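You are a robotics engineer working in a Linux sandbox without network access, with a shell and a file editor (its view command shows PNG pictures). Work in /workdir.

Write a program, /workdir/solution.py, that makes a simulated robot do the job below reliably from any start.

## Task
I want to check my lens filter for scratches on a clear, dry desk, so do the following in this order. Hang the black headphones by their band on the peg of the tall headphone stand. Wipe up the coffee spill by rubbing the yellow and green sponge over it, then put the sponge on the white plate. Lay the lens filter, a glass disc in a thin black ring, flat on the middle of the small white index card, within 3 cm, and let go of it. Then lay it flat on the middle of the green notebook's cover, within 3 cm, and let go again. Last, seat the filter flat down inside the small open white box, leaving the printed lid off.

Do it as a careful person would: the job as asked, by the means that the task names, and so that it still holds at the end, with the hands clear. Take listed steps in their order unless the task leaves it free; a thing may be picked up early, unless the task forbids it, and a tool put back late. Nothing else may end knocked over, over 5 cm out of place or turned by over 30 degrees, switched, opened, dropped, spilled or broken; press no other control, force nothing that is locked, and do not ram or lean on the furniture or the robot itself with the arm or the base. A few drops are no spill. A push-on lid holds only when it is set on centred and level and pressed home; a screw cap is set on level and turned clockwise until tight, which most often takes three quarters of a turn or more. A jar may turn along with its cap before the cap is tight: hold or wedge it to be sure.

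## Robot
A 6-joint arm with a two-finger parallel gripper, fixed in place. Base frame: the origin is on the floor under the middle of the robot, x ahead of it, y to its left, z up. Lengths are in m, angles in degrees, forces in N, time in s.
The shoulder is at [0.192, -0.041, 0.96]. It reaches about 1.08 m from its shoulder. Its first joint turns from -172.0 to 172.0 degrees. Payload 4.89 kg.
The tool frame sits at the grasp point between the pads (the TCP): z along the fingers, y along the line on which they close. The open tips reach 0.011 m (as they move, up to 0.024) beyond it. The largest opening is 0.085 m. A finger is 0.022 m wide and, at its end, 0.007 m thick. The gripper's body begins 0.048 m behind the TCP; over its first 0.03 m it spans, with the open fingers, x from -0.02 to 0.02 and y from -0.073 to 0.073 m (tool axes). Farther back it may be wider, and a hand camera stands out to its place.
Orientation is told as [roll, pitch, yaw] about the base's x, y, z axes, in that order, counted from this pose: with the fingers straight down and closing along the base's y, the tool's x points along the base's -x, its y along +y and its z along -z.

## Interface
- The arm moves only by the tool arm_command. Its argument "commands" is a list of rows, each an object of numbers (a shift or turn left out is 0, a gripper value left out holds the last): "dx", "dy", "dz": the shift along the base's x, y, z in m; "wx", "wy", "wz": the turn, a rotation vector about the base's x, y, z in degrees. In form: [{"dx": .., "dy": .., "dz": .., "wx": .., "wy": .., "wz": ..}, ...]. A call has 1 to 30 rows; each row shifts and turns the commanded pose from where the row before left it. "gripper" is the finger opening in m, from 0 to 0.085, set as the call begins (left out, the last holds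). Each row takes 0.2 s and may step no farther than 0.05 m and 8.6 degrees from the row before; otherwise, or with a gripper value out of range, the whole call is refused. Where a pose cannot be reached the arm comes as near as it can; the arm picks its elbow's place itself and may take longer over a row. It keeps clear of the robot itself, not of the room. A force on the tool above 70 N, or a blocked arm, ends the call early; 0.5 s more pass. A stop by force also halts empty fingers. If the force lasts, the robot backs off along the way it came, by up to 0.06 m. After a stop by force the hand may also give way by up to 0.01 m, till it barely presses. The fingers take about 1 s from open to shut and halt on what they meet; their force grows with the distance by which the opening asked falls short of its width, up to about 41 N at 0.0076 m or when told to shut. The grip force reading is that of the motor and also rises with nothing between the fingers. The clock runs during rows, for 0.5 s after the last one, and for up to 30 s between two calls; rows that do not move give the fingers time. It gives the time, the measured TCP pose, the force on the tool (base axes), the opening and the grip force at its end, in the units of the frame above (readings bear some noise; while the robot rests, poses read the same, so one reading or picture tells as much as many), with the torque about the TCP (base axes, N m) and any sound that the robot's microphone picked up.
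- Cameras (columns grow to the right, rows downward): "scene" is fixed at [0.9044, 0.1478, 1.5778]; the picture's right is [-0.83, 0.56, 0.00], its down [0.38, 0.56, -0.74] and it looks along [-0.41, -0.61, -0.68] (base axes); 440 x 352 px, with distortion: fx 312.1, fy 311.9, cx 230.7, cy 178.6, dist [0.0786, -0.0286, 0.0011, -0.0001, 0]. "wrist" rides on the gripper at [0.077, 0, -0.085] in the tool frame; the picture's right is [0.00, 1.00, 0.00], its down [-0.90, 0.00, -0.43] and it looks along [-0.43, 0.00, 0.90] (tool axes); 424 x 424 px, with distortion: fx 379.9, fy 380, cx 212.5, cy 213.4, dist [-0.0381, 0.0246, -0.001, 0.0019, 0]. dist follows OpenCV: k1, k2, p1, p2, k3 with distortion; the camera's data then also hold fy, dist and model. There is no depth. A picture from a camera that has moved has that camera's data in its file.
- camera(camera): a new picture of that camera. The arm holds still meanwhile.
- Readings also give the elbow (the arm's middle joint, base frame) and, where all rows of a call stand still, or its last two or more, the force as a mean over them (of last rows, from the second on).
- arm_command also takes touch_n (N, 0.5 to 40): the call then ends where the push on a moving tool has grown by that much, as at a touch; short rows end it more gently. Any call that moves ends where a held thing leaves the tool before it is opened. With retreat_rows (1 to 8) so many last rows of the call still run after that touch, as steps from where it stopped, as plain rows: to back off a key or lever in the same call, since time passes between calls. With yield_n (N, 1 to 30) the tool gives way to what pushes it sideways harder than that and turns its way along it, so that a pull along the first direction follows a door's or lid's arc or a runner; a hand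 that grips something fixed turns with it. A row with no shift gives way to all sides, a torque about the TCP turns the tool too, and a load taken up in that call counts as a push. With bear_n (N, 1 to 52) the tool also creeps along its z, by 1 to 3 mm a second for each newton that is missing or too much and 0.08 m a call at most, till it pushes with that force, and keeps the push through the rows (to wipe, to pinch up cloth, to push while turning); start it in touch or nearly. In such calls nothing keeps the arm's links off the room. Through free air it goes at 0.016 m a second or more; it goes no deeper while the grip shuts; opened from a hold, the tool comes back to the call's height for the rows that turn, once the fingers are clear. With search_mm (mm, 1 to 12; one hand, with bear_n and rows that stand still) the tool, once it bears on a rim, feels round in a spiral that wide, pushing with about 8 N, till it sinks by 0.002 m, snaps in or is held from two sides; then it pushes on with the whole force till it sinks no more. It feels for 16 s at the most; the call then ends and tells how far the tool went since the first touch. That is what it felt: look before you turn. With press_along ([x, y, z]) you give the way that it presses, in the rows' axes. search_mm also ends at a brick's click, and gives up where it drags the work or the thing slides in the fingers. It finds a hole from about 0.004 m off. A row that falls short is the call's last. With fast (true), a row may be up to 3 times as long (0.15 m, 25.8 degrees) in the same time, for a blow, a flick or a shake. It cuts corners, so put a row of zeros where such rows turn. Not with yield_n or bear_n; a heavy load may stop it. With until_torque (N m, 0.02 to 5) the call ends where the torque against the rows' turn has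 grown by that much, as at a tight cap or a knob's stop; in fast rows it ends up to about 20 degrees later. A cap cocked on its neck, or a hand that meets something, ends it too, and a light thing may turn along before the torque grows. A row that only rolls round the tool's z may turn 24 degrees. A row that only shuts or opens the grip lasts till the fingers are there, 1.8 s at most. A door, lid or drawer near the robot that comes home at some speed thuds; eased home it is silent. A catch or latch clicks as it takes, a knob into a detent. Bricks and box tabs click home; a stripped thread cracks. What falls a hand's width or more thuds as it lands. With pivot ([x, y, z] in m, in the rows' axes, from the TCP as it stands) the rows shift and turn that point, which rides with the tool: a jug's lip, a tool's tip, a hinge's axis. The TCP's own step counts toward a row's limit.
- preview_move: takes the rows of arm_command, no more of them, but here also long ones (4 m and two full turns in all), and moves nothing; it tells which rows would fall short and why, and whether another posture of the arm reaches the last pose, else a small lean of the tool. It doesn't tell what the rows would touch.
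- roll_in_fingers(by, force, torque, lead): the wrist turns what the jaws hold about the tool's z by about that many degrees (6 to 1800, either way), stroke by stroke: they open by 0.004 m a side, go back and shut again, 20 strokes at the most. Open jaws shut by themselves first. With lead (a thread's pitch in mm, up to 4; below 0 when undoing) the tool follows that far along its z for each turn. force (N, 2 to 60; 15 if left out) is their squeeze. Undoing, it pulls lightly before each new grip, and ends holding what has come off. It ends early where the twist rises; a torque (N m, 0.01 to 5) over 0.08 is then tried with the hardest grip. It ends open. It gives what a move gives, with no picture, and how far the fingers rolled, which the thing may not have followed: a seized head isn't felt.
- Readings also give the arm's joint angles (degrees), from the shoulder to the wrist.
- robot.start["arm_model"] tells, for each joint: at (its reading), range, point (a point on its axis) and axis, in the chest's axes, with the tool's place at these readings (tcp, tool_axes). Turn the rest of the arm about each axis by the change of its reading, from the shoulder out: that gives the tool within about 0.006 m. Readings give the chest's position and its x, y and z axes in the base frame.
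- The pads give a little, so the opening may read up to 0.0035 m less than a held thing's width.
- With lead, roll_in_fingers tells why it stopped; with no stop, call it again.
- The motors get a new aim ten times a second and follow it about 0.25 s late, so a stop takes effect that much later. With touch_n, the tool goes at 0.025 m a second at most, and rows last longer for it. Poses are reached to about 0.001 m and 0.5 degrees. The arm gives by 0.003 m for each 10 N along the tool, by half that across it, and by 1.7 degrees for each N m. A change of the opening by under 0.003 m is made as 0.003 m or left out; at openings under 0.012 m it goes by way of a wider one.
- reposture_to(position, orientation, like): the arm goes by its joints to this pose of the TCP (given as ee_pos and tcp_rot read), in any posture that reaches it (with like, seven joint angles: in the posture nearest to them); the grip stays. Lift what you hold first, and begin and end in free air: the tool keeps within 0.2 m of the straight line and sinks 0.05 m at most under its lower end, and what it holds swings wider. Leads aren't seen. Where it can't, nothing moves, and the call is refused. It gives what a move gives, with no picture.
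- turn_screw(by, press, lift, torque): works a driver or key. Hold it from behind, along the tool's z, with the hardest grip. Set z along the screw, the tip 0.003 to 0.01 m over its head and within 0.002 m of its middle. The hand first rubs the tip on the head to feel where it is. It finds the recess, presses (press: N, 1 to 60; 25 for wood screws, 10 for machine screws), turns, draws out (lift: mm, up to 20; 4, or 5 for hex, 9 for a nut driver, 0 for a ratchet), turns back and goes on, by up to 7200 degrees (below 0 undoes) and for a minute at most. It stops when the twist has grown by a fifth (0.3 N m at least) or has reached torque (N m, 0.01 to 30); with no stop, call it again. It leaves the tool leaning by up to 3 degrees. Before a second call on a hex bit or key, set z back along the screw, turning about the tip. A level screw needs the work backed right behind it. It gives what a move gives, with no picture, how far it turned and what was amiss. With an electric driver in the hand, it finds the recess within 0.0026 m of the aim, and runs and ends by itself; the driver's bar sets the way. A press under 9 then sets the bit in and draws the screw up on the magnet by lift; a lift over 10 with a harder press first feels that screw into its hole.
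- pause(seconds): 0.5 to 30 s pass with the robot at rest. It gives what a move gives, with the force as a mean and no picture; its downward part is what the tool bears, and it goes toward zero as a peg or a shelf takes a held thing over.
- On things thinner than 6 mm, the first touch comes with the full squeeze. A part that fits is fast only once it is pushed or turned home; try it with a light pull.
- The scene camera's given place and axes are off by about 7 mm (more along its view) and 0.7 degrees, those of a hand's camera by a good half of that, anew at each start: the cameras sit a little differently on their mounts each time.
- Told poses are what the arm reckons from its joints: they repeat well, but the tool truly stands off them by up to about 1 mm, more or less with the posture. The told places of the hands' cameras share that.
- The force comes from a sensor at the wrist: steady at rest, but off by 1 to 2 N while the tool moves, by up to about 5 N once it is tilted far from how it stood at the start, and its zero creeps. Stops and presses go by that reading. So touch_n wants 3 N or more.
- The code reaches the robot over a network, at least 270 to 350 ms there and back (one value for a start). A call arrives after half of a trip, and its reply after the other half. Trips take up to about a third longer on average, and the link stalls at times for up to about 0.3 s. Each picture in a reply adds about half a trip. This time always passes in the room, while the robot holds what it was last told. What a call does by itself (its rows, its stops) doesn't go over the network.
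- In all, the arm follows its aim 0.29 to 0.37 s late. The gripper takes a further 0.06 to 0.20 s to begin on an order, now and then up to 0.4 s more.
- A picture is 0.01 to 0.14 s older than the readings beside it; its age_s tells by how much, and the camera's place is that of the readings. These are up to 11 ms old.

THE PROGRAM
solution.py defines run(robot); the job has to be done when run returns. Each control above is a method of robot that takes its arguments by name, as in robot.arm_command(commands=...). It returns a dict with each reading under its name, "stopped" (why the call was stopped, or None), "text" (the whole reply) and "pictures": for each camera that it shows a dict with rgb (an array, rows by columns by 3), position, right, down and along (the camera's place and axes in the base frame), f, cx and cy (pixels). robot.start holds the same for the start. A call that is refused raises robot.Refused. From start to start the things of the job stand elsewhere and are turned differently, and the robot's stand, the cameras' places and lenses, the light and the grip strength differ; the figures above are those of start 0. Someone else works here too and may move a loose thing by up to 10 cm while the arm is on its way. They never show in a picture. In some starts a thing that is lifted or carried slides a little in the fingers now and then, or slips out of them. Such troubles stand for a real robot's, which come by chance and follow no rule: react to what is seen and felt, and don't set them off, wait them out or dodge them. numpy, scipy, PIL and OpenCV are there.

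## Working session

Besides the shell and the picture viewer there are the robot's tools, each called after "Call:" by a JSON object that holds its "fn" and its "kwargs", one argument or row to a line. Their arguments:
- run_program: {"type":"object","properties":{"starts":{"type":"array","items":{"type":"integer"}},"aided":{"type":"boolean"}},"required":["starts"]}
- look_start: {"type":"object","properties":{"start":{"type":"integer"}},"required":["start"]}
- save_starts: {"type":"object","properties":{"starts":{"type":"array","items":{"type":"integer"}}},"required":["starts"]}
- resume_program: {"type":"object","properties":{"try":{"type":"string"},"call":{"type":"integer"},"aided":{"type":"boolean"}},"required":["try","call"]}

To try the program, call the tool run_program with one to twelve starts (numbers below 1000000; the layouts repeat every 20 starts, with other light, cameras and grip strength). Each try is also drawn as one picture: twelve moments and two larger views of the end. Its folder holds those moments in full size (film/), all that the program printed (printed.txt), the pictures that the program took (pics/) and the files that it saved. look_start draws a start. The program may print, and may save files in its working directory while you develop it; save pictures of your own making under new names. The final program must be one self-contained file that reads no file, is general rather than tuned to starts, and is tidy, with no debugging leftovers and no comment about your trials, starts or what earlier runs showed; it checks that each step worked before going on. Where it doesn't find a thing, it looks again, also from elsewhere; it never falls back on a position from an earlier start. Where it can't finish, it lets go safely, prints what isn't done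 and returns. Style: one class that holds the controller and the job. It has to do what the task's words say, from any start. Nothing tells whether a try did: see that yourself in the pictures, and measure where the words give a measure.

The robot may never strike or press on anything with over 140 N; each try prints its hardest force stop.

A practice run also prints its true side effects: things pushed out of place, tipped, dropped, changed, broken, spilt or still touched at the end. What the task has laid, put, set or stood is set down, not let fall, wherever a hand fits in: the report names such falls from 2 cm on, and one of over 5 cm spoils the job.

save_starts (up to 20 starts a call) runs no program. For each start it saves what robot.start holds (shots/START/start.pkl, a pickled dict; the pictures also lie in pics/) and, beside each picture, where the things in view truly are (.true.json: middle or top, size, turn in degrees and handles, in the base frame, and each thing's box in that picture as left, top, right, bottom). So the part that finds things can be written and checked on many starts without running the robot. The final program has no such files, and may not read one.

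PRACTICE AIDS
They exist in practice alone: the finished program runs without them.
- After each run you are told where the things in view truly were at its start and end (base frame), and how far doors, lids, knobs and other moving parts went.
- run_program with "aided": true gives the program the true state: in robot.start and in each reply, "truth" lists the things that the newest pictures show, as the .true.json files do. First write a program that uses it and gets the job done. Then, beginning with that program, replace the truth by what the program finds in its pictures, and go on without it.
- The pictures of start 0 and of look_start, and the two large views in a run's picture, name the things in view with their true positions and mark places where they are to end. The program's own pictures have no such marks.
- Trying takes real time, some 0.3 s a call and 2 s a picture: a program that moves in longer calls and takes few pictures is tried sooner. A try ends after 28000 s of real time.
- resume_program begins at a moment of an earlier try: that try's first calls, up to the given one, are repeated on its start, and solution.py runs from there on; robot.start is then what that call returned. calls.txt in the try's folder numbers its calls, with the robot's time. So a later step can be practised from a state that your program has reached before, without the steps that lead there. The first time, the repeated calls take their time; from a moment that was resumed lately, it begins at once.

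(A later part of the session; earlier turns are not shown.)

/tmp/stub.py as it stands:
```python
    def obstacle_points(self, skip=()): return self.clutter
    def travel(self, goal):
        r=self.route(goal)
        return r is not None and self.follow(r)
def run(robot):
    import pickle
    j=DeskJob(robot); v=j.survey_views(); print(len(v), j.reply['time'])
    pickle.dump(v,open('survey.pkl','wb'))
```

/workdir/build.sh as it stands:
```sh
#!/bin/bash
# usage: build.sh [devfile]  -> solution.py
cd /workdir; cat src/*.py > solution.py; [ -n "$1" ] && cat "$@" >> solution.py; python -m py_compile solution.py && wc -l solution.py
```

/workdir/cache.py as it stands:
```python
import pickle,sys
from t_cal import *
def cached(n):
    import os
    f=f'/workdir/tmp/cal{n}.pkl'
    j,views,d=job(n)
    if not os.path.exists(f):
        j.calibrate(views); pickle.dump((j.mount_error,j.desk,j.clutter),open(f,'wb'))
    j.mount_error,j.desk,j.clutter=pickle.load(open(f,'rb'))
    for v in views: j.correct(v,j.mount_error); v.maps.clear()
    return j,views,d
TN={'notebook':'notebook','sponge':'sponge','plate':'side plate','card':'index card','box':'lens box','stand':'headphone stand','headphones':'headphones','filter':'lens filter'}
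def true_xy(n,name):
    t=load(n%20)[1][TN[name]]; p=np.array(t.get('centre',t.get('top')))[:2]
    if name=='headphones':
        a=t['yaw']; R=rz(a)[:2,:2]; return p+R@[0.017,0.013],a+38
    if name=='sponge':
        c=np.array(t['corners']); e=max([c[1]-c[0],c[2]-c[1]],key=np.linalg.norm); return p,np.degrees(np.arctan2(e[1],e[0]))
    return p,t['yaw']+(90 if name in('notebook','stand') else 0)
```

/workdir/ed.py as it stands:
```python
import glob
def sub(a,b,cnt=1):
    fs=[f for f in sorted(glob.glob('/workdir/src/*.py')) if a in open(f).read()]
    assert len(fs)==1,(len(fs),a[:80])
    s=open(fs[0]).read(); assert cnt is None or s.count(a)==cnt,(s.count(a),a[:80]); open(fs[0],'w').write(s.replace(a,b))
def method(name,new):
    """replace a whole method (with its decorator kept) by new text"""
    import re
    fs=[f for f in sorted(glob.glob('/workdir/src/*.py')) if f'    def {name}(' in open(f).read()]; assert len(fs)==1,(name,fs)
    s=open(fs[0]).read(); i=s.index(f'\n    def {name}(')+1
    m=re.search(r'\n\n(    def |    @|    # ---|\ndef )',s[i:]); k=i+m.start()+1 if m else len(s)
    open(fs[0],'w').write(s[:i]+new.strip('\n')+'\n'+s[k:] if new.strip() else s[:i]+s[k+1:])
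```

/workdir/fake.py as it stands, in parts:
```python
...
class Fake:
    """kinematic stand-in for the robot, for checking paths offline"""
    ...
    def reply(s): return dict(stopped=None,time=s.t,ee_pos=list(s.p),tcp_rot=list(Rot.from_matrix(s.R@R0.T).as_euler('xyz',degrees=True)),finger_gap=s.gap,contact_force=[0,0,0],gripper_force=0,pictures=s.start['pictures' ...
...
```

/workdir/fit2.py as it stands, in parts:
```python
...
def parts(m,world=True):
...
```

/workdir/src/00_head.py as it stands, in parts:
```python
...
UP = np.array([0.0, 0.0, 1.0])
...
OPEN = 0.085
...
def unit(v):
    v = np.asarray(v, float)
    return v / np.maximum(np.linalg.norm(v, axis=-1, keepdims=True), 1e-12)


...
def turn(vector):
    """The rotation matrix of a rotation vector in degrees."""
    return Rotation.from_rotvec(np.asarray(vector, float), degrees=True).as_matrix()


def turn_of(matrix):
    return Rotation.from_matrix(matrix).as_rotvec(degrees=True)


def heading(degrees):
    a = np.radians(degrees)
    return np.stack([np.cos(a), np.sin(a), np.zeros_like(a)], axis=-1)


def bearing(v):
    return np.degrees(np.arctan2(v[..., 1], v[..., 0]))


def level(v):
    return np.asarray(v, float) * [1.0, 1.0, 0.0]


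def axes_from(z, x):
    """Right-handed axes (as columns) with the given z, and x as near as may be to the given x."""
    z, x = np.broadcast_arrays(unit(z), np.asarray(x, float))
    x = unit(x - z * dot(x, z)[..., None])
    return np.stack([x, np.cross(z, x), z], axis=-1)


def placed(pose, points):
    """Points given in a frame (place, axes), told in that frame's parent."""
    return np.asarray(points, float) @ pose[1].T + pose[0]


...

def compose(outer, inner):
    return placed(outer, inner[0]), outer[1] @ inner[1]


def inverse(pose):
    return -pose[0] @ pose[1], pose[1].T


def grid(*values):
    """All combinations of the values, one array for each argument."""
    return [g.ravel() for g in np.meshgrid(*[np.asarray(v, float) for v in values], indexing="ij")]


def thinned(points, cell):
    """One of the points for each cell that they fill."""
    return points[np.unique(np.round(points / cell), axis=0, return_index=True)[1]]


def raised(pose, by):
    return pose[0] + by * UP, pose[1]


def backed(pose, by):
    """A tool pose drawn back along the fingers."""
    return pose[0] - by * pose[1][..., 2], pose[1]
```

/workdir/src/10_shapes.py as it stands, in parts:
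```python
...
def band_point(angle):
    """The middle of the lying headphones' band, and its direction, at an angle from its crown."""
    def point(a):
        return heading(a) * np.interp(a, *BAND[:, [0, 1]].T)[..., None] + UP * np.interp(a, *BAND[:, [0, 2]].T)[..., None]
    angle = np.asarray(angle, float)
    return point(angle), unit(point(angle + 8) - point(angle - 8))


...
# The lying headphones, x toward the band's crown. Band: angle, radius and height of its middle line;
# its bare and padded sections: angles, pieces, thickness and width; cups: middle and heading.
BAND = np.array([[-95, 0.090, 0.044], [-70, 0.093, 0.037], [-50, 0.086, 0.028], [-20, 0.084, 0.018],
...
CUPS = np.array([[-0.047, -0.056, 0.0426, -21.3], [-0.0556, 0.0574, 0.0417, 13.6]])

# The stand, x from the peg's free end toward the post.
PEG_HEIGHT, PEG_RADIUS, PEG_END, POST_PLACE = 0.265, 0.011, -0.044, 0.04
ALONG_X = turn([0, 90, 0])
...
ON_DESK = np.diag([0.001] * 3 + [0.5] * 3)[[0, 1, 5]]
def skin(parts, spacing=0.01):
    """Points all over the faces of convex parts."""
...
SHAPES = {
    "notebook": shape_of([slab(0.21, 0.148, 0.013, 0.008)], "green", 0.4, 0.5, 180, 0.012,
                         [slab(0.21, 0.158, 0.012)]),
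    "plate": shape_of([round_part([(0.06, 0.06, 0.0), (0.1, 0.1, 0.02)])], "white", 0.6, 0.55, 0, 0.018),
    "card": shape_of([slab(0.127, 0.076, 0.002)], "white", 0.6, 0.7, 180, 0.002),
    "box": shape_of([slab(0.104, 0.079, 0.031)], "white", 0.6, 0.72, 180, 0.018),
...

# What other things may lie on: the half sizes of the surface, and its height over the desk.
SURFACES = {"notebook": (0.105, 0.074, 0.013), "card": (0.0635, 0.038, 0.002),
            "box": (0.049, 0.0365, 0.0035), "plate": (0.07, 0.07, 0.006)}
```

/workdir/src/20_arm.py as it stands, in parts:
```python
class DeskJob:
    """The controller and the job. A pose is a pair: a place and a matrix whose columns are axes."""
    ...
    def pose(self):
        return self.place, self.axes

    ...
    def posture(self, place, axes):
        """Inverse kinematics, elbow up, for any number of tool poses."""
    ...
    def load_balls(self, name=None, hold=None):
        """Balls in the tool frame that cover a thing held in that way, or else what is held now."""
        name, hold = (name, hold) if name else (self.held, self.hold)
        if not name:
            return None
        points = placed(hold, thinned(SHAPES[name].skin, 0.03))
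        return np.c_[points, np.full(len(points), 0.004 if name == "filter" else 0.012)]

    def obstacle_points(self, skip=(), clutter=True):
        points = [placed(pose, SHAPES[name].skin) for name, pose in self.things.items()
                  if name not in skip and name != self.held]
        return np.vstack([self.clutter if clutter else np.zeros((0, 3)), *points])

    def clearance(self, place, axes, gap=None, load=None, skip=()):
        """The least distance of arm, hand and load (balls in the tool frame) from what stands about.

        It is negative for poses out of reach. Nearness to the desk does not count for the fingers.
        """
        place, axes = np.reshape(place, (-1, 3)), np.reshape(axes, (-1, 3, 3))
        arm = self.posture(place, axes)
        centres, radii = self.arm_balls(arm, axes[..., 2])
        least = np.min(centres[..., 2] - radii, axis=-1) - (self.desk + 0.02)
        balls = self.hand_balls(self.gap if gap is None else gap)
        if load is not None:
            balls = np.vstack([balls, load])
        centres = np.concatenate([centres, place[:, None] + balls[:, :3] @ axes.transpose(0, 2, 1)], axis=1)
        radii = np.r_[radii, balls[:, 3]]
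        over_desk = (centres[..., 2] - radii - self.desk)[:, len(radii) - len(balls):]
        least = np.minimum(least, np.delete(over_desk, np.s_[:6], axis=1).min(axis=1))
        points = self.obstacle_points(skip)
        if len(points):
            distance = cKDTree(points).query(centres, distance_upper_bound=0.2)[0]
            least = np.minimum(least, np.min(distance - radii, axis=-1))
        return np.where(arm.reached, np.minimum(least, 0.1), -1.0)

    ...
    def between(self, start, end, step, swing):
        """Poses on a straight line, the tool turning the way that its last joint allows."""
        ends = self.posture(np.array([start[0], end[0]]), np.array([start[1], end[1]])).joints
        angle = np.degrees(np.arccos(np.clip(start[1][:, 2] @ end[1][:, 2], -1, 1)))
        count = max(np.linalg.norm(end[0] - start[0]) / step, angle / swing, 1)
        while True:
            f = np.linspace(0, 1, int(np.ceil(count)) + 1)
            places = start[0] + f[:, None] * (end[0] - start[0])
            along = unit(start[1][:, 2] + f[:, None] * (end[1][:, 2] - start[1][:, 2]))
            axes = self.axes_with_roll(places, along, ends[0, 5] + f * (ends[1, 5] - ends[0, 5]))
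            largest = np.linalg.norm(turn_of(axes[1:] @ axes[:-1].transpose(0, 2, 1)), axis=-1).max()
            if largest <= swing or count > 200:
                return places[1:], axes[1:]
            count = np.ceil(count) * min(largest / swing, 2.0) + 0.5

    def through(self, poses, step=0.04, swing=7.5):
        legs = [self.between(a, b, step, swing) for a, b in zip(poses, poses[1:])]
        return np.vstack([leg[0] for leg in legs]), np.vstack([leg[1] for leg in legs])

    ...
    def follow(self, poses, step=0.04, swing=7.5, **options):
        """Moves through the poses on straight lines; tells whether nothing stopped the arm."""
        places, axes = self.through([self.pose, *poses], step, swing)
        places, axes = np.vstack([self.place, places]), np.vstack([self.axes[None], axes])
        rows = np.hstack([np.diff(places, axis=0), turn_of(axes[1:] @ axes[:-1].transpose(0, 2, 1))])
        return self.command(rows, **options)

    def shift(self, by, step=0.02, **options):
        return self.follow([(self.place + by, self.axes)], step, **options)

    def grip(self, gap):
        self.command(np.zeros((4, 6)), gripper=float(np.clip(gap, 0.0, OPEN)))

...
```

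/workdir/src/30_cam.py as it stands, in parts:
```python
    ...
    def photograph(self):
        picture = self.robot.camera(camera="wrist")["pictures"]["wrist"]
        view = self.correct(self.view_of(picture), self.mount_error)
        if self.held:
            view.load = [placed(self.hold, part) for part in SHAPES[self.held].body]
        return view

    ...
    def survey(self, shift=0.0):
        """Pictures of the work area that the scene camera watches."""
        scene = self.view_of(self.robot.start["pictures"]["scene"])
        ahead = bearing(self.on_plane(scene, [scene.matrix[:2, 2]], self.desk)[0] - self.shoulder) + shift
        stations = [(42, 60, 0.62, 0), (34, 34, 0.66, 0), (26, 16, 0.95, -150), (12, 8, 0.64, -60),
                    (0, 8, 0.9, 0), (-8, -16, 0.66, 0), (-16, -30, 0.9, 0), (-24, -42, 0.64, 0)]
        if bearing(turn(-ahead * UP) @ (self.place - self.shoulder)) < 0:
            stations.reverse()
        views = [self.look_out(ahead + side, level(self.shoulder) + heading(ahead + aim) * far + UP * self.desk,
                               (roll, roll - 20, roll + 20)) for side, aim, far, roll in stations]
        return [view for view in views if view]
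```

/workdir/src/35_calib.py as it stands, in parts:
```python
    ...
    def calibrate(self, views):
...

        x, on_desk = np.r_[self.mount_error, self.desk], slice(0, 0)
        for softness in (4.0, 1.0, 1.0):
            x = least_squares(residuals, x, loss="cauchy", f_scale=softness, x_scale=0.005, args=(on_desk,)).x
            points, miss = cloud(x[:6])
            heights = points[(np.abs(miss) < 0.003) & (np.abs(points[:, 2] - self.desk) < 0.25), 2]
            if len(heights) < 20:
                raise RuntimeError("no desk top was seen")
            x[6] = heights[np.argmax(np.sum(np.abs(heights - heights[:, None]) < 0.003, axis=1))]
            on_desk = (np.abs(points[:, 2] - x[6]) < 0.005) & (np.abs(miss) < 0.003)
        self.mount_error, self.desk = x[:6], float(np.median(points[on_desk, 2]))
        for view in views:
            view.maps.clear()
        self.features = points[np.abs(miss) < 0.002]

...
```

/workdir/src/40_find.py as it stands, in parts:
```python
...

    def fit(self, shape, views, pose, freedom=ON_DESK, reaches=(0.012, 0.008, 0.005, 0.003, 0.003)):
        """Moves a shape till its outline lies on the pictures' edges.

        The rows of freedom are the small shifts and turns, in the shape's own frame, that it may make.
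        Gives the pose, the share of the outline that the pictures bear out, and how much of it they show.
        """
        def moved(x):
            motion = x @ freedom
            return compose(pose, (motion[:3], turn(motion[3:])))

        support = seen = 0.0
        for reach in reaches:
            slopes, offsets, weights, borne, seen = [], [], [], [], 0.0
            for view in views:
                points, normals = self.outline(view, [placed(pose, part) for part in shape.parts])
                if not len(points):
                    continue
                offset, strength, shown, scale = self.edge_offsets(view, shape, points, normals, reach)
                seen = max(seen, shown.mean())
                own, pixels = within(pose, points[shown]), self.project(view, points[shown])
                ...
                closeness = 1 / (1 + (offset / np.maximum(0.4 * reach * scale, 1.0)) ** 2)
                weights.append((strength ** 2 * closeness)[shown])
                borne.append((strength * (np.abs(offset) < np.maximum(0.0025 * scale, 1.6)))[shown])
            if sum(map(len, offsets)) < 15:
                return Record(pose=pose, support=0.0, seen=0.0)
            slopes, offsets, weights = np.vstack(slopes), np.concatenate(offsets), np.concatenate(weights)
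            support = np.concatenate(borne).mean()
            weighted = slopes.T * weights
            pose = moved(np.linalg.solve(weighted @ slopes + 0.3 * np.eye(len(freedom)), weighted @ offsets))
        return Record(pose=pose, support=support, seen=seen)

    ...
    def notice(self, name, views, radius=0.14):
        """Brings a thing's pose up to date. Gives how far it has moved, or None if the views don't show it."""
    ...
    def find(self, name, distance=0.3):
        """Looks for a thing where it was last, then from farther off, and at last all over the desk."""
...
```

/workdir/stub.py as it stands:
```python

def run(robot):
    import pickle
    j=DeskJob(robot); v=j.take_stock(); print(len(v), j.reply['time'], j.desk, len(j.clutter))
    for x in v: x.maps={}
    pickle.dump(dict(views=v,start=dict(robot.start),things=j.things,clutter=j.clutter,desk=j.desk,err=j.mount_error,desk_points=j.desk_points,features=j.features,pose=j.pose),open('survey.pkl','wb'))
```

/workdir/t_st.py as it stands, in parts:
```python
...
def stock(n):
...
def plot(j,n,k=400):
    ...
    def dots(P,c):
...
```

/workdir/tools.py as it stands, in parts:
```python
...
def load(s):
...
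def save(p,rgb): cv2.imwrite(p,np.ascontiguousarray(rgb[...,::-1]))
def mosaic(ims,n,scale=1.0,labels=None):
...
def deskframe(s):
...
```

View /workdir/tmp/a.png

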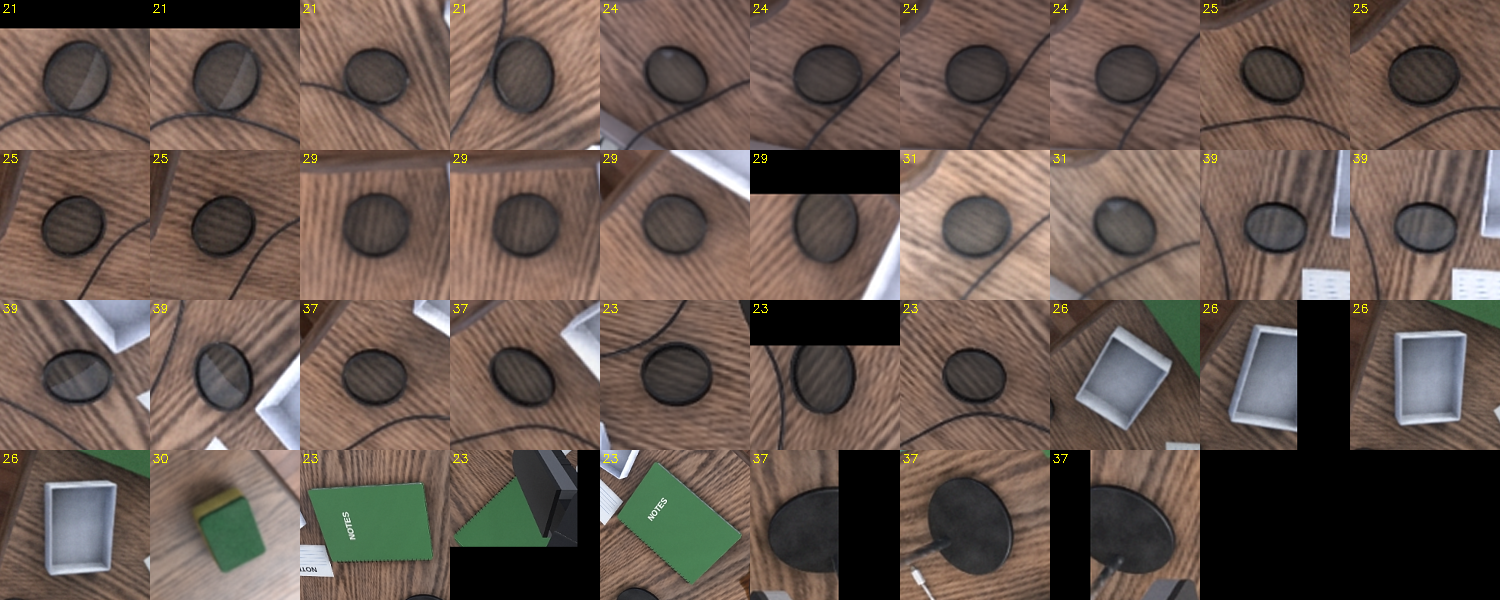

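```bash
cd /workdir; tail -5 runs/010_start50/printed.txt; tail -3 runs/010_start50/calls.txt; ls runs/010_start50 runs/010_start50/pics | head -50 | tr '\n' ' '; python t_st.py 35 37 38 43 49 >/dev/null
```

```text
30 56.8 s camera
31 58.7 s arm_command
32 59.0 s camera
runs/010_start50: calls.txt film film.png pics printed.txt solution.py  runs/010_start50/pics: 000_scene.json 000_scene.png 000_wrist.json 000_wrist.png 002_wrist.json 002_wrist.png 005_wrist.json 005_wrist.png 007_wrist.json 007_wrist.png 009_wrist.json 009_wrist.png 012_wrist.json 012_wrist.png 014_wrist.json 014_wrist.png 017_wrist.json 017_wrist.png 019_wrist.json 019_wrist.png 022_wrist.json 022_wrist.png 024_wrist.json 024_wrist.png 027_wrist.json 027_wrist.png 029_wrist.json 029_wrist.png 032_wrist.json 032_wrist.png 034_wrist.json 034_wrist.png 036_wrist.json 036_wrist.png 039_wrist.json 039_wrist.png 
```

View /workdir/tmp/a.png

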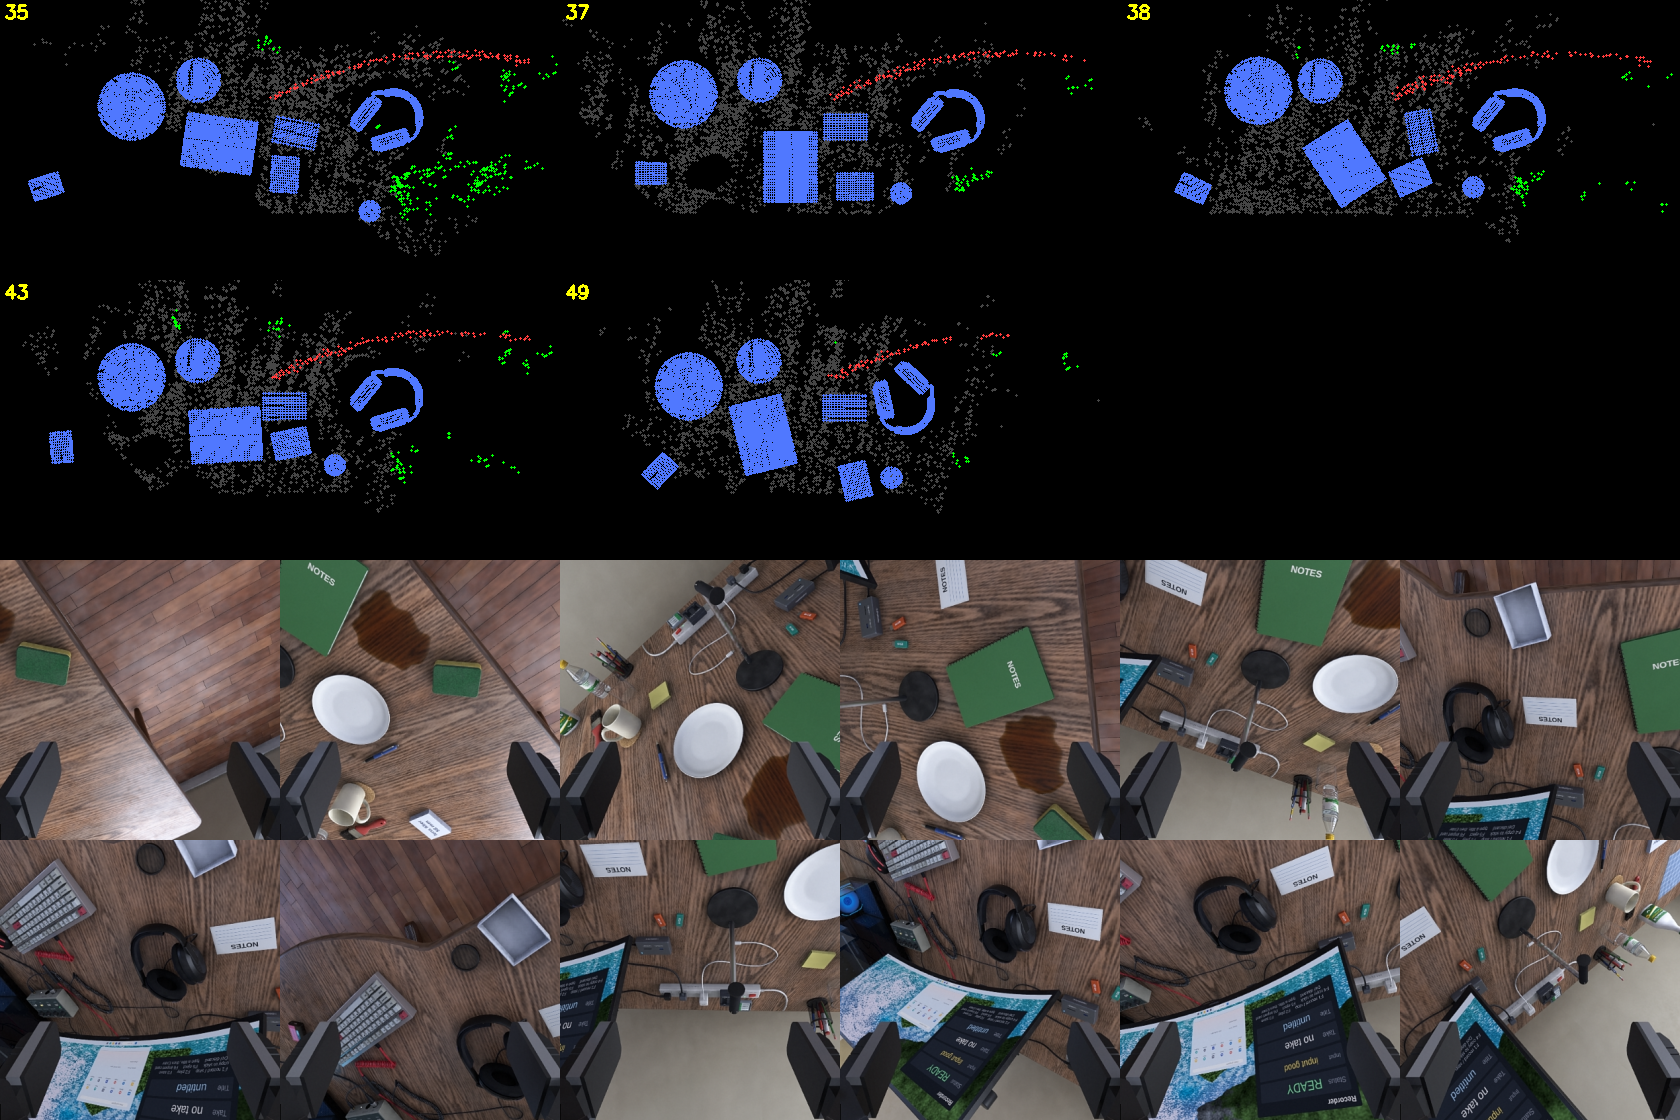

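```bash
cd /workdir; python - <<'E'
from ed import *
sub('''            x[6] = heights[np.argmax(np.sum(np.abs(heights - heights[:, None]) < 0.003, axis=1))]''',
'''            heights.sort()
            x[6] = heights[np.argmax(np.searchsorted(heights, heights + 0.006) - np.arange(len(heights)))] + 0.003''')
E
cat > dev.py <<'E'


# ---- practice-only hooks
import pickle as _pk, resource as _res, traceback as _tb, sys as _sys
_log = open('log.txt', 'w'); _views = open('views.pkl', 'wb'); _n = [0]
def _say(*a):
    print(*a, file=_log, flush=True)
def _who():
    return '<'.join(f.name for f in _tb.extract_stack()[-3:-8:-1] if f.name not in ('follow', 'shift', '_w', '<listcomp>', 'look_from'))
_photo, _cmd, _notice, _search = DeskJob.photograph, DeskJob.command, DeskJob.notice, DeskJob.search
def _photograph(self):
    v = _photo(self); v.index = _n[0]; _n[0] += 1
    _pk.dump(dict(view=v, who=_who(), things=dict(self.things), held=self.held, hold=self.hold, desk=self.desk, err=self.mount_error,
                  clutter=self.clutter, desk_points=self.desk_points, time=self.reply['time']), _views); _views.flush()
    _say('PIC', v.index, _who()); return v
def _command(self, rows, **o):
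    ok = _cmd(self, rows, **o); r = self.reply
    _say('%.1f' % r['time'], _who(), len(rows), o or '', 'p', np.round(self.place, 4), 'F', r['contact_force'], 'gap', r['finger_gap'], r['gripper_force'], 'q', np.int32(r['joint angles'])[[0, 1, 3, 4, 5, 6]],
         '' if ok else 'STOP ' + str(r['stopped']), [l for l in r['text'].split('\n') if 'reach' in l or 'sound' in l or 'heard' in l] or '')
    return ok
def _notice2(self, name, *a, **k):
    m = _notice(self, name, *a, **k); _say('  notice', name, None if m is None else round(float(m), 4), np.round(self.things[name][0], 4), round(float(bearing(self.things[name][1][:, 0])))); return m
def _search2(self, name, *a, **k):
    f = _search(self, name, *a, **k); _say('  search', name, f and (round(float(f.support), 2), round(float(f.seen), 2), np.round(f.pose[0], 3))); return f
DeskJob.photograph, DeskJob.command, DeskJob.notice, DeskJob.search = _photograph, _command, _notice2, _search2
E
cat >> tools.py <<'E'
def rundir(n): return sorted(glob.glob(f'/workdir/runs/*_start{n}'),key=lambda d:int(d.split('/')[-1].split('_')[0]))[-1] if isinstance(n,int) else n
def shots(n):
    out=[]; f=open(rundir(n)+'/views.pkl','rb')
    while True:
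        try: out.append(pickle.load(f))
        except EOFError: return out
E
echo "    print(_res.getrusage(0).ru_maxrss)" >> stub.py; cat dev.py stub.py > tmp/x.py; ./build.sh tmp/x.py
```

```text
837 solution.py
```

Call:
{"fn": "run_program", "kwargs": {
  "starts": [50],
  "aided": true
}}

```text
start 50: the program crashed; ended at 99 s after 48 calls; force stops 0; side effects: sponge was laid on the spill, not wiped over it; picture: runs/011_start50/film.png
truly, at the start (base frame, m): headphones middle [0.148, -0.753, 0.802], turned -135.0 degrees; headphone stand top [0.634, -0.436, 1.036], turned -135.0 degrees; sponge middle [0.688, 0.062, 0.776]; side plate middle [0.717, -0.212, 0.77], turned 142.0 degrees; lens filter middle [0.069, -0.486, 0.763], turned -66.0 degrees; index card middle [0.292, -0.534, 0.761], turned -167.0 degrees; notebook middle [0.408, -0.282, 0.766], turned -164.0 degrees; lens box top [0.192, -0.383, 0.764], turned 101.0 degrees; filter box middle [0.192, -0.383, 0.775], turned 101.0 degrees
truly, at the end (base frame, m): headphone stand top [0.634, -0.436, 1.036], turned -135.0 degrees; sponge middle [0.688, 0.062, 0.776]; side plate middle [0.717, -0.212, 0.77], turned 142.0 degrees; lens filter middle [0.069, -0.486, 0.763], turned -66.0 degrees; index card middle [0.292, -0.534, 0.761], turned -167.0 degrees; notebook middle [0.408, -0.282, 0.766], turned -164.0 degrees; lens box top [0.192, -0.383, 0.764], turned 101.0 degrees
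truly, parts that move: microphone turns from -90 (shut) to 90 (open) degrees: -0 at the start, -0 to -0 on the way, -0 at the end
Traceback (most recent call last):
  File "solution.py", line 834, in run
    j=DeskJob(robot); v=j.take_stock(); print(len(v), j.reply['time'], j.desk, len(j.clutter))
                        ~~~~~~~~~~~~^^
  File "solution.py", line 794, in take_stock
    raise RuntimeError("not found: " + ", ".join(missing))
RuntimeError: not found: box
```

```bash
cd /workdir; grep search runs/011_start50/log.txt; python -c "
from tools import *
save('tmp/a.png',mosaic([s['view'].rgb for s in shots(50)],8,0.5))"
```

```text
  search notebook (0.84, 0.73, array([ 0.405, -0.283,  0.762]))
  search plate (1.0, 1.0, array([ 0.716, -0.212,  0.762]))
  search card (1.0, 1.0, array([ 0.293, -0.534,  0.762]))
  search box None
  search sponge (0.97, 1.0, array([0.687, 0.061, 0.762]))
  search stand (0.83, 1.0, array([ 0.637, -0.438,  0.762]))
  search headphones (0.68, 1.0, array([ 0.148, -0.774,  0.762]))
  search filter None
  search box None
  search filter (0.94, 1.0, array([ 0.07 , -0.487,  0.76 ]))
  search box None
```

View /workdir/tmp/a.png

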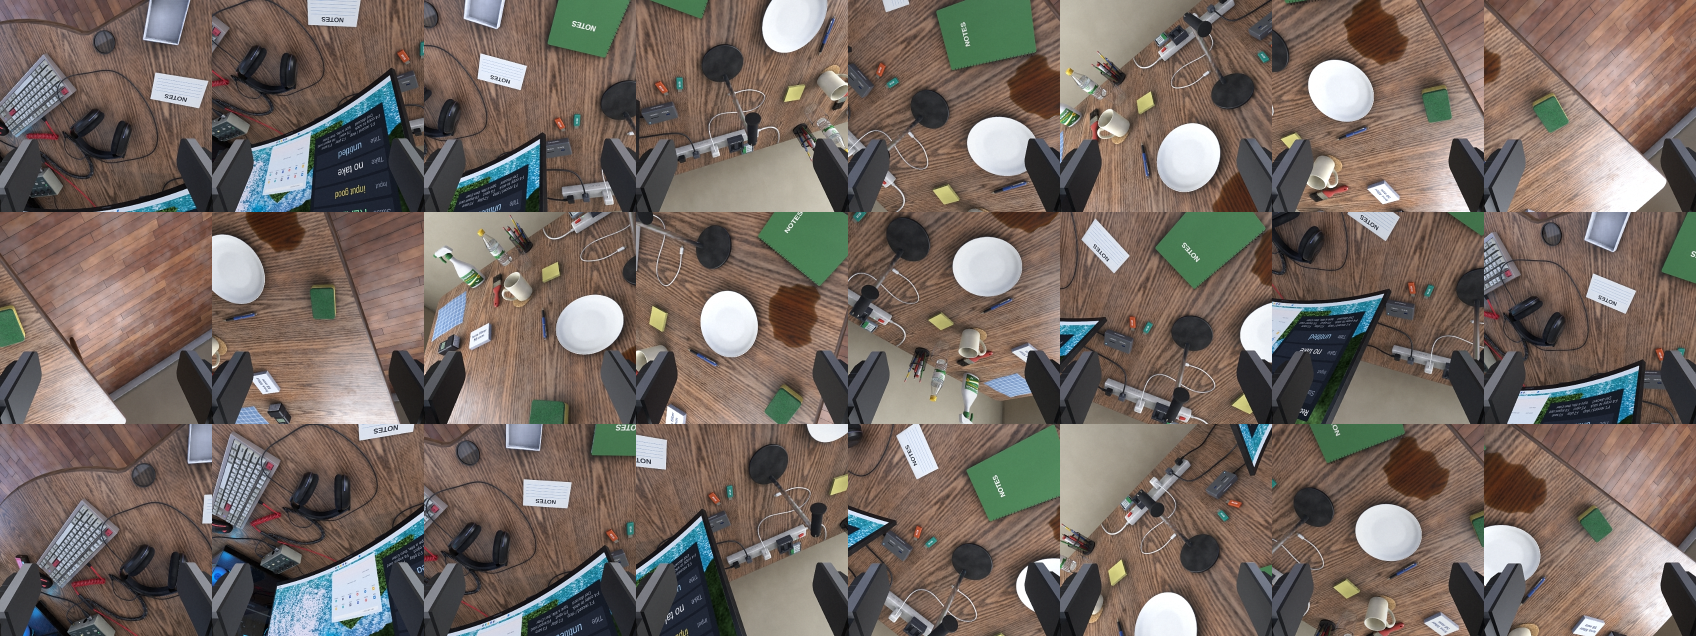

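```bash
cd /workdir; python - <<'E'
from ed import *
sub('''        stations = [(42, 60, 0.62, 0), (34, 34, 0.66, 0), (26, 16, 0.95, -150), (12, 8, 0.64, -60),
                    (0, 8, 0.9, 0), (-8, -16, 0.66, 0), (-16, -30, 0.9, 0), (-24, -42, 0.64, 0)]''',
'''        stations = [(44, 60, 0.58, 0), (34, 38, 0.54, 0), (26, 22, 0.88, -150), (14, 16, 0.52, -60), (4, 8, 0.88, 0),
                    (0, -6, 0.52, 0), (-10, -28, 0.52, 40), (-16, -26, 0.88, 0), (-26, -44, 0.6, 0)]''')
sub('''gap=None, load=None, skip=()):''','''gap=None, load=None, skip=(), extra=None):''')
sub('''        points = self.obstacle_points(skip)
''','''        points = np.vstack([self.obstacle_points(skip)] + ([] if extra is None else [extra]))
''')
method('route','''
    def route(self, start, goal, load=None, skip=()):
        """Waypoints to the goal: straight if there is room, else raised or drawn in toward the robot."""
        wanted = min(0.03, *(self.clearance(*pose, load=load, skip=skip)[0] - 0.004 for pose in (start, goal)))
        best = None
        for rise, draw_in in [(0, 0), (0, 0.08), (0.08, 0), (0.08, 0.08), (0, 0.16), (0.16, 0.08),
                              (0.08, 0.16), (0.2, 0.2), (0.3, 0.12), (0.1, 0.28), (0.3, 0.28)]:
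            vias = []
            for place, axes in (start, goal):
                out = level(place - self.shoulder)
                via = place - unit(out) * np.clip(np.linalg.norm(out) - 0.4, 0, draw_in)
                via[2] = max(place[2], min(place[2] + rise, self.desk + 0.45))
                vias.append((via, axes))
            for poses in ([vias[0], goal], [vias[1], goal], [*vias, goal]) if rise or draw_in else ([goal],):
                room = self.clearance(*self.through([start, *poses], 0.015, 5.0), load=load, skip=skip).min()
                if room >= max(wanted, 0.0):
                    return poses
                if best is None or room > best[0]:
                    best = room, poses
        return best[1] if best[0] > max(min(wanted, 0.008), -0.02) else None
''')
method('travel','''
    def travel(self, goal, skip=(), **options):
        """Moves to a pose with whatever is held; tells whether it got there."""
        poses = self.route(self.pose, goal, self.load_balls(), skip)
        pace = (0.025, 5.0) if self.held else (0.04, 7.5)
        return poses is not None and self.follow(poses, *pace, **options)
''')
sub('''def compose(outer, inner):
    return placed(outer, inner[0]), outer[1] @ inner[1]
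''','''def compose(outer, inner):
    """A pose that is given within another, told in that one's parent; either may be a stack of poses."""
    return outer[0] + (outer[1] @ np.asarray(inner[0], float)[..., None])[..., 0], outer[1] @ inner[1]


def picked(poses, index):
    return poses[0][index], poses[1][index]
''')
sub('''    return Rotation.from_rotvec(np.asarray(vector, float), degrees=True).as_matrix()
''','''    return Rotation.from_rotvec(np.array(vector, float), degrees=True).as_matrix()
''')
sub('''
# The stand, x from''','''CROWN = np.array([0.075, 0.0, 0.016]), turn([0, 0, 4]) @ turn([0, 12, 0])

# The stand, x from''')
sub('''its bare and padded sections: angles, pieces, thickness and width; cups: middle and heading.''','''its bare and padded sections: angles, pieces, thickness and width; cups: middle and heading;
# crown: the place that rests on the peg, with x upward when they hang and z across the band.''')
sub('''    def fit(self, shape, views, pose, freedom=ON_DESK, reaches=(0.012, 0.008, 0.005, 0.003, 0.003)):''',
'''    def fit(self, shape, views, pose, freedom=ON_DESK, reaches=(0.012, 0.008, 0.005, 0.003, 0.003), stiffness=0.0):''')
sub('''that it may make.
''','''that it may make;
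        stiffness holds it to the pose that it begins with.
''')
sub('''        support = seen = 0.0
''','''        support, seen, gone = 0.0, 0.0, np.zeros(len(freedom))
''')
sub('''            pose = moved(np.linalg.solve(weighted @ slopes + 0.3 * np.eye(len(freedom)), weighted @ offsets))
''','''            change = np.linalg.solve(weighted @ slopes + (0.3 + stiffness) * np.eye(len(freedom)),
                                     weighted @ offsets - stiffness * gone)
            pose, gone = moved(change), gone + change
''')
E
cat > src/50_hand.py <<'E'

    # ------------------------------------------------------------------ picking up and setting down

    @staticmethod
    def leaning(forward, lean):
        """Tool axes with the camera on the forward side, the hand leaning that way by so many degrees."""
        a = np.radians(lean)[..., None]
        return axes_from(-UP * np.cos(a) - forward * np.sin(a), forward)

    def line_up(self, name, plan):
        """Hovers over a grasp of the thing, planning anew till a look finds it where it was."""
        for _ in range(6):
            grasp = plan()
            if grasp is None:
                return None
            hover = backed(compose(self.things[name], grasp.own), grasp.hover)
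            moved = self.notice(name, [self.photograph()]) if self.travel(hover, gripper=OPEN) else None
            if moved is None:
                self.find(name)
            elif moved < 0.01:
                return grasp
        raise RuntimeError(f"the hand could not be lined up with the {name}")

    def close_on(self, name, squeeze, widths):
        """Shuts the fingers; tells whether they hold something of the expected width."""
        self.grip(squeeze)
        if widths[0] < self.gap < widths[1]:
            self.held, self.hold = name, compose(inverse(self.pose), self.things[name])
            self.held_gap, self.picked_at = self.gap, self.pose
        return self.held == name

    def let_go(self, opening):
        if self.held:
            self.things[self.held] = compose(self.pose, self.hold)
        self.held = None
        self.grip(opening)

    def withdraw(self, distance):
        return self.shift(-distance * self.axes[:, 2], 0.015)

    def check_hold(self):
        """Measures how the held thing sits between the fingers; tells whether it is still there."""
        view = self.photograph()
        view.load = []
        centre, axes = inverse(self.hold)
        freedom = np.array([[*axes[:, 0] * 0.001, 0, 0, 0], [*axes[:, 2] * 0.001, 0, 0, 0], [*axes[:, 1] * 0.0003, 0, 0, 0]]
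                           + [[*np.cross(centre, np.radians(w)), *w] for w in (axes * [0.2, 1.0, 0.4]).T])
        fit = self.fit(SHAPES[self.held], [view], compose(self.pose, self.hold), freedom, stiffness=3.0)
        if fit.support > 0.3:
            self.hold = compose(inverse(self.pose), fit.pose)
        return fit
E
cat > src/60_head.py <<'E'

    # ------------------------------------------------------------------ headphones

    def hang_poses(self, grasps, tilt, swing):
        """The tool's poses with the headphones on the peg, just over it and in front of it."""
        upright = np.array([[0.0, 0.0, -1.0], [0.0, 1.0, 0.0], [1.0, 0.0, 0.0]])
        crown = np.array([-0.004, 0.0, PEG_HEIGHT + PEG_RADIUS]), turn(UP * swing) @ turn([0, tilt, 0]) @ upright
        on = compose(compose(compose(self.things["stand"], crown), inverse(CROWN)), grasps)
        over = raised(on, 0.028)
        return Record(on=on, over=over, front=(over[0] - 0.11 * self.things["stand"][1][:, 0], over[1]))

    def best_hangs(self, grasps):
        """For each grasp the cost of its best way of hanging, with that way's tilt and swing."""
        ways, costs = np.transpose(grid([0, 6, 12, 18], [0, -10, 10])), []
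        for tilt, swing in ways:
            poses = self.hang_poses(grasps, tilt, swing)
            room = np.min([self.clearance(*pose, gap=BAND_OPENING, skip=["headphones"])
                           for pose in (poses.on, poses.over, poses.front, backed(poses.on, 0.1))], axis=0)
            costs.append(np.where(room > 0.004, (tilt ** 2 + swing ** 2) / 300 + 60 * np.maximum(0.015 - room, 0), np.inf))
        return np.min(costs, axis=0), ways[np.argmin(costs, axis=0)]

    def band_grasps(self):
        """Grasps of the padded band, in the lying headphones' frame, from which they can be hung."""
        angle, lean = grid([-46, -38, 40, 48, 56], np.arange(-24, 41, 8))
        middle, along = band_point(angle)
        axes = self.leaning(unit(level(along)) * -np.sign(angle)[:, None], lean)
        places = middle - axes[..., 2] * np.maximum(0.006, 0.036 - middle[:, 2])[:, None]
        costs, ways = self.best_hangs((places, axes))
        costs += (lean / 40) ** 2
        usable = np.isfinite(costs)
        return Record(own=(places[usable], axes[usable]), costs=costs[usable], ways=ways[usable])

    def band_costs(self, grasps, lying):
        """What each grasp costs when the headphones lie in that pose."""
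        poses = compose(lying, grasps.own)
        room = np.min([self.clearance(*pose, gap=gap, skip=["headphones"], extra=placed(lying, CUP_SKIN))
                       for pose, gap in ((poses, BAND_OPENING), (backed(poses, 0.1), OPEN),
                                         (raised(poses, 0.06), 0.015))], axis=0)
        joints = self.posture(*poses).joints
        hanging = self.posture(*self.hang_poses(grasps.own, 6, 0).on).joints
        return np.where(room > 0.008, grasps.costs + 50 * np.maximum(0.03 - room, 0) + np.maximum(30 - joints[:, 2], 0) / 30
                        + (np.abs(hanging[:, 5] - joints[:, 5]) / 200) ** 2, np.inf)

    def plan_band_grasp(self):
        grasps, lying = self.band_grasps(), self.things["headphones"]
        costs = self.band_costs(grasps, lying)
        for i in [i for i in np.argsort(costs) if np.isfinite(costs[i])][:8]:
            own = picked(grasps.own, i)
            if self.route(raised(compose(lying, own), 0.06), self.hang_poses(own, *grasps.ways[i]).front,
                          self.load_balls("headphones", inverse(own)), ["headphones"]):
                return Record(own=own, hover=0.1, cost=costs[i])
        return None

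    def plan_turning(self):
        """A grasp of an ear cup, and a free place close by where the band lies well for the hand."""
        lying, bands = self.things["headphones"], self.band_grasps()
        cup, side, lean = grid([0, 1], [-1, 1], np.arange(-30, 31, 10))
        cups = CUPS[cup.astype(int)]
        axes = self.leaning(heading(cups[:, 3]) * side[:, None], lean)
        own = cups[:, :3] - 0.018 * axes[..., 2], axes

        def room_for_hand(pose):
            poses = compose(pose, own)
            return np.min([self.clearance(*p, gap=0.075, skip=["headphones"])
                           for p in (poses, raised(poses, 0.035), backed(poses, 0.09))], axis=0)

        room_here = room_for_hand(lying)
        others = cKDTree(level(self.obstacle_points(["headphones"])))
        desk = ConvexHull(self.desk_points[:, :2]).equations
        footprint, plans = thinned(level(SHAPES["headphones"].skin), 0.015), []
        for x, y, angle in zip(*grid(np.arange(-0.15, 0.16, 0.03), np.arange(-0.15, 0.16, 0.03), np.arange(-150, 151, 30))):
            goal = lying[0] + [x, y, 0], turn(UP * angle) @ lying[1]
            spots = level(placed(goal, footprint))
            free = others.query(spots)[0].min()
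            if free < 0.008 or (spots[:, :2] @ desk[:, :2].T + desk[:, 2]).max() > -0.03:
                continue
            room = np.minimum(room_here, room_for_hand(goal))
            if room.max() > 0.015:
                cost = (self.band_costs(bands, goal).min(initial=np.inf) + 50 * max(0.03 - free, 0) + 4 * np.hypot(x, y)
                        + abs(angle) / 200 + (lean / 30) ** 2 + 50 * np.maximum(0.04 - room, 0))
                plans += [(cost[i], i, goal) for i in np.flatnonzero((room > 0.015) & np.isfinite(cost))]
        for _, i, goal in sorted(plans, key=lambda plan: plan[0])[:200]:
            grasp = picked(own, i)
            ends = [raised(compose(pose, grasp), 0.035) for pose in (lying, goal)]
            last_joint = self.posture(*zip_poses(ends)).joints[:, 5]
            load = self.load_balls("headphones", inverse(grasp))
            if (abs(last_joint[1] - last_joint[0]) < 185
                    and self.clearance(*self.through(ends, 0.015, 5.0), 0.045, load, ["headphones"]).min() > 0.004):
                return Record(own=grasp, hover=0.11, goal=goal)
        return None
E
python - <<'E'
from ed import *
sub('''def picked(poses, index):''','''def zip_poses(poses):
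    return np.array([pose[0] for pose in poses]), np.array([pose[1] for pose in poses])


def picked(poses, index):''')
sub("ends = self.posture(np.array([start[0], end[0]]), np.array([start[1], end[1]])).joints","ends = self.posture(*zip_poses([start, end])).joints")
sub('''
# What other things may lie on''','''CUP_SKIN = skin(SHAPES["headphones"].parts[-2:])
BAND_OPENING = 0.044

# What other things may lie on''')
E
./build.sh; cat > t_plan.py <<'E'
from t_st import *
np.set_printoptions(linewidth=200,suppress=True,precision=3)
def world(n):
    """job object for layout n from truth + the clutter of start 35"""
    j0,_=stock(35); o0,D0=deskframe(35); o,D=deskframe(n); r=Fake(n); j=S.DeskJob(r); j.desk=0.76
    j.clutter=((j0.clutter-o0)@D0)@D.T+o; j.desk_points=((j0.desk_points-o0)@D0)@D.T+o
    for name in S.SHAPES:
        p,yaw=true_xy(n,name); j.things[name]=np.r_[p,0.76],rz(yaw)
    return j
def describe(j,own):
    ang=S.bearing(own[0]); lean=np.degrees(np.arcsin(own[1][2,0])); return f'ang {ang:.0f} lean {lean:.0f}'
if __name__=='__main__':
  ims=[]
  for n in map(int,sys.argv[1:]):
    j=world(n); t=time.time(); g=j.plan_band_grasp(); H=j.things['headphones']; out=f'{n} r={np.linalg.norm(S.level(H[0]-j.shoulder)):.2f} '
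    im,dots=plot(j,n,250)
    if g is None:
        u=j.plan_turning()
        if u is None: print(out,'NO PLAN'); continue
        o,D=deskframe(n); out+=f'TURN cup {describe(j,u.own)} by {S.turn_of(u.goal[1]@H[1].T)[2]:.0f} {((u.goal[0]-H[0])@D)[:2]} q {j.posture(*S.compose(H,u.own)).joints.round()[[2,5]]} {j.posture(*S.compose(u.goal,u.own)).joints.round()[[2,5]]}; '
        j.things['headphones']=H=u.goal; g=j.plan_band_grasp(); dots(S.placed(H,S.SHAPES['headphones'].skin[::3]),(255,255,0))
    if g:
        c,w=j.best_hangs(S.zip_poses([g.own])); out+=f'{describe(j,g.own)} cost {g.cost:.1f} way {w[0]} q {j.posture(*S.compose(H,g.own)).joints.round()[[2,5]]} hang {j.posture(*j.hang_poses(g.own,*w[0]).on).joints.round()[[3,4,5]]}'
    print(out,round(time.time()-t,1),flush=True); ims.append(im)
  save(f'tmp/p{sys.argv[1]}.png',mosaic(ims,4,1,sys.argv[1:]))
E
(OMP_NUM_THREADS=1 python t_plan.py $(seq 0 9) > tmp/o1 2>&1 & OMP_NUM_THREADS=1 python t_plan.py $(seq 10 19) > tmp/o2 2>&1; wait); cat tmp/o1 tmp/o2
```

```text
957 solution.py
0 r=1.00  NO PLAN
1 r=0.88 ang -39 lean 8 cost 1.2 way [6. 0.] q [ 32. 133.] hang [242.  78. 131.] 1.3
2 r=0.88 ang -47 lean 8 cost 1.9 way [12.  0.] q [ 23. 127.] hang [249.  59. 138.] 6.0
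3 r=0.95  NO PLAN
4 r=0.85 ang -46 lean 0 cost 1.2 way [6. 0.] q [ 29. 130.] hang [250.  73. 137.] 1.8
5 r=0.94  NO PLAN
6 r=0.92  NO PLAN
7 r=0.89 ang -47 lean 8 cost 1.6 way [6. 0.] q [ 24. 131.] hang [250.  67. 139.] 1.6
8 r=0.83 ang -46 lean 0 cost 1.2 way [6. 0.] q [ 41. 137.] hang [243.  85. 135.] 1.5
9 r=0.80 ang -46 lean 0 cost 2.9 way [0. 0.] q [  83. -126.] hang [250.  75. 138.] 1.1
10 r=0.78 ang -38 lean 0 cost 1.2 way [ 6. 10.] q [ 54. 125.] hang [254.  64. 132.] 1.6
11 r=0.85 ang -46 lean 0 cost 1.2 way [6. 0.] q [ 29. 130.] hang [250.  73. 137.] 1.6
12 r=0.99  NO PLAN
13 r=0.89 ang -47 lean 8 cost 1.6 way [6. 0.] q [ 24. 131.] hang [250.  67. 139.] 1.7
14 r=0.92  NO PLAN
15 r=0.84 ang 48 lean 0 cost 1.3 way [  6. -10.] q [  30. -140.] hang [ 255.   94. -138.] 1.6
16 r=0.82 ang -46 lean 0 cost 1.2 way [6. 0.] q [ 44. 132.] hang [250.  79. 136.] 1.6
17 r=0.95  NO PLAN
18 r=1.03  NO PLAN
19 r=1.00  NO PLAN
```

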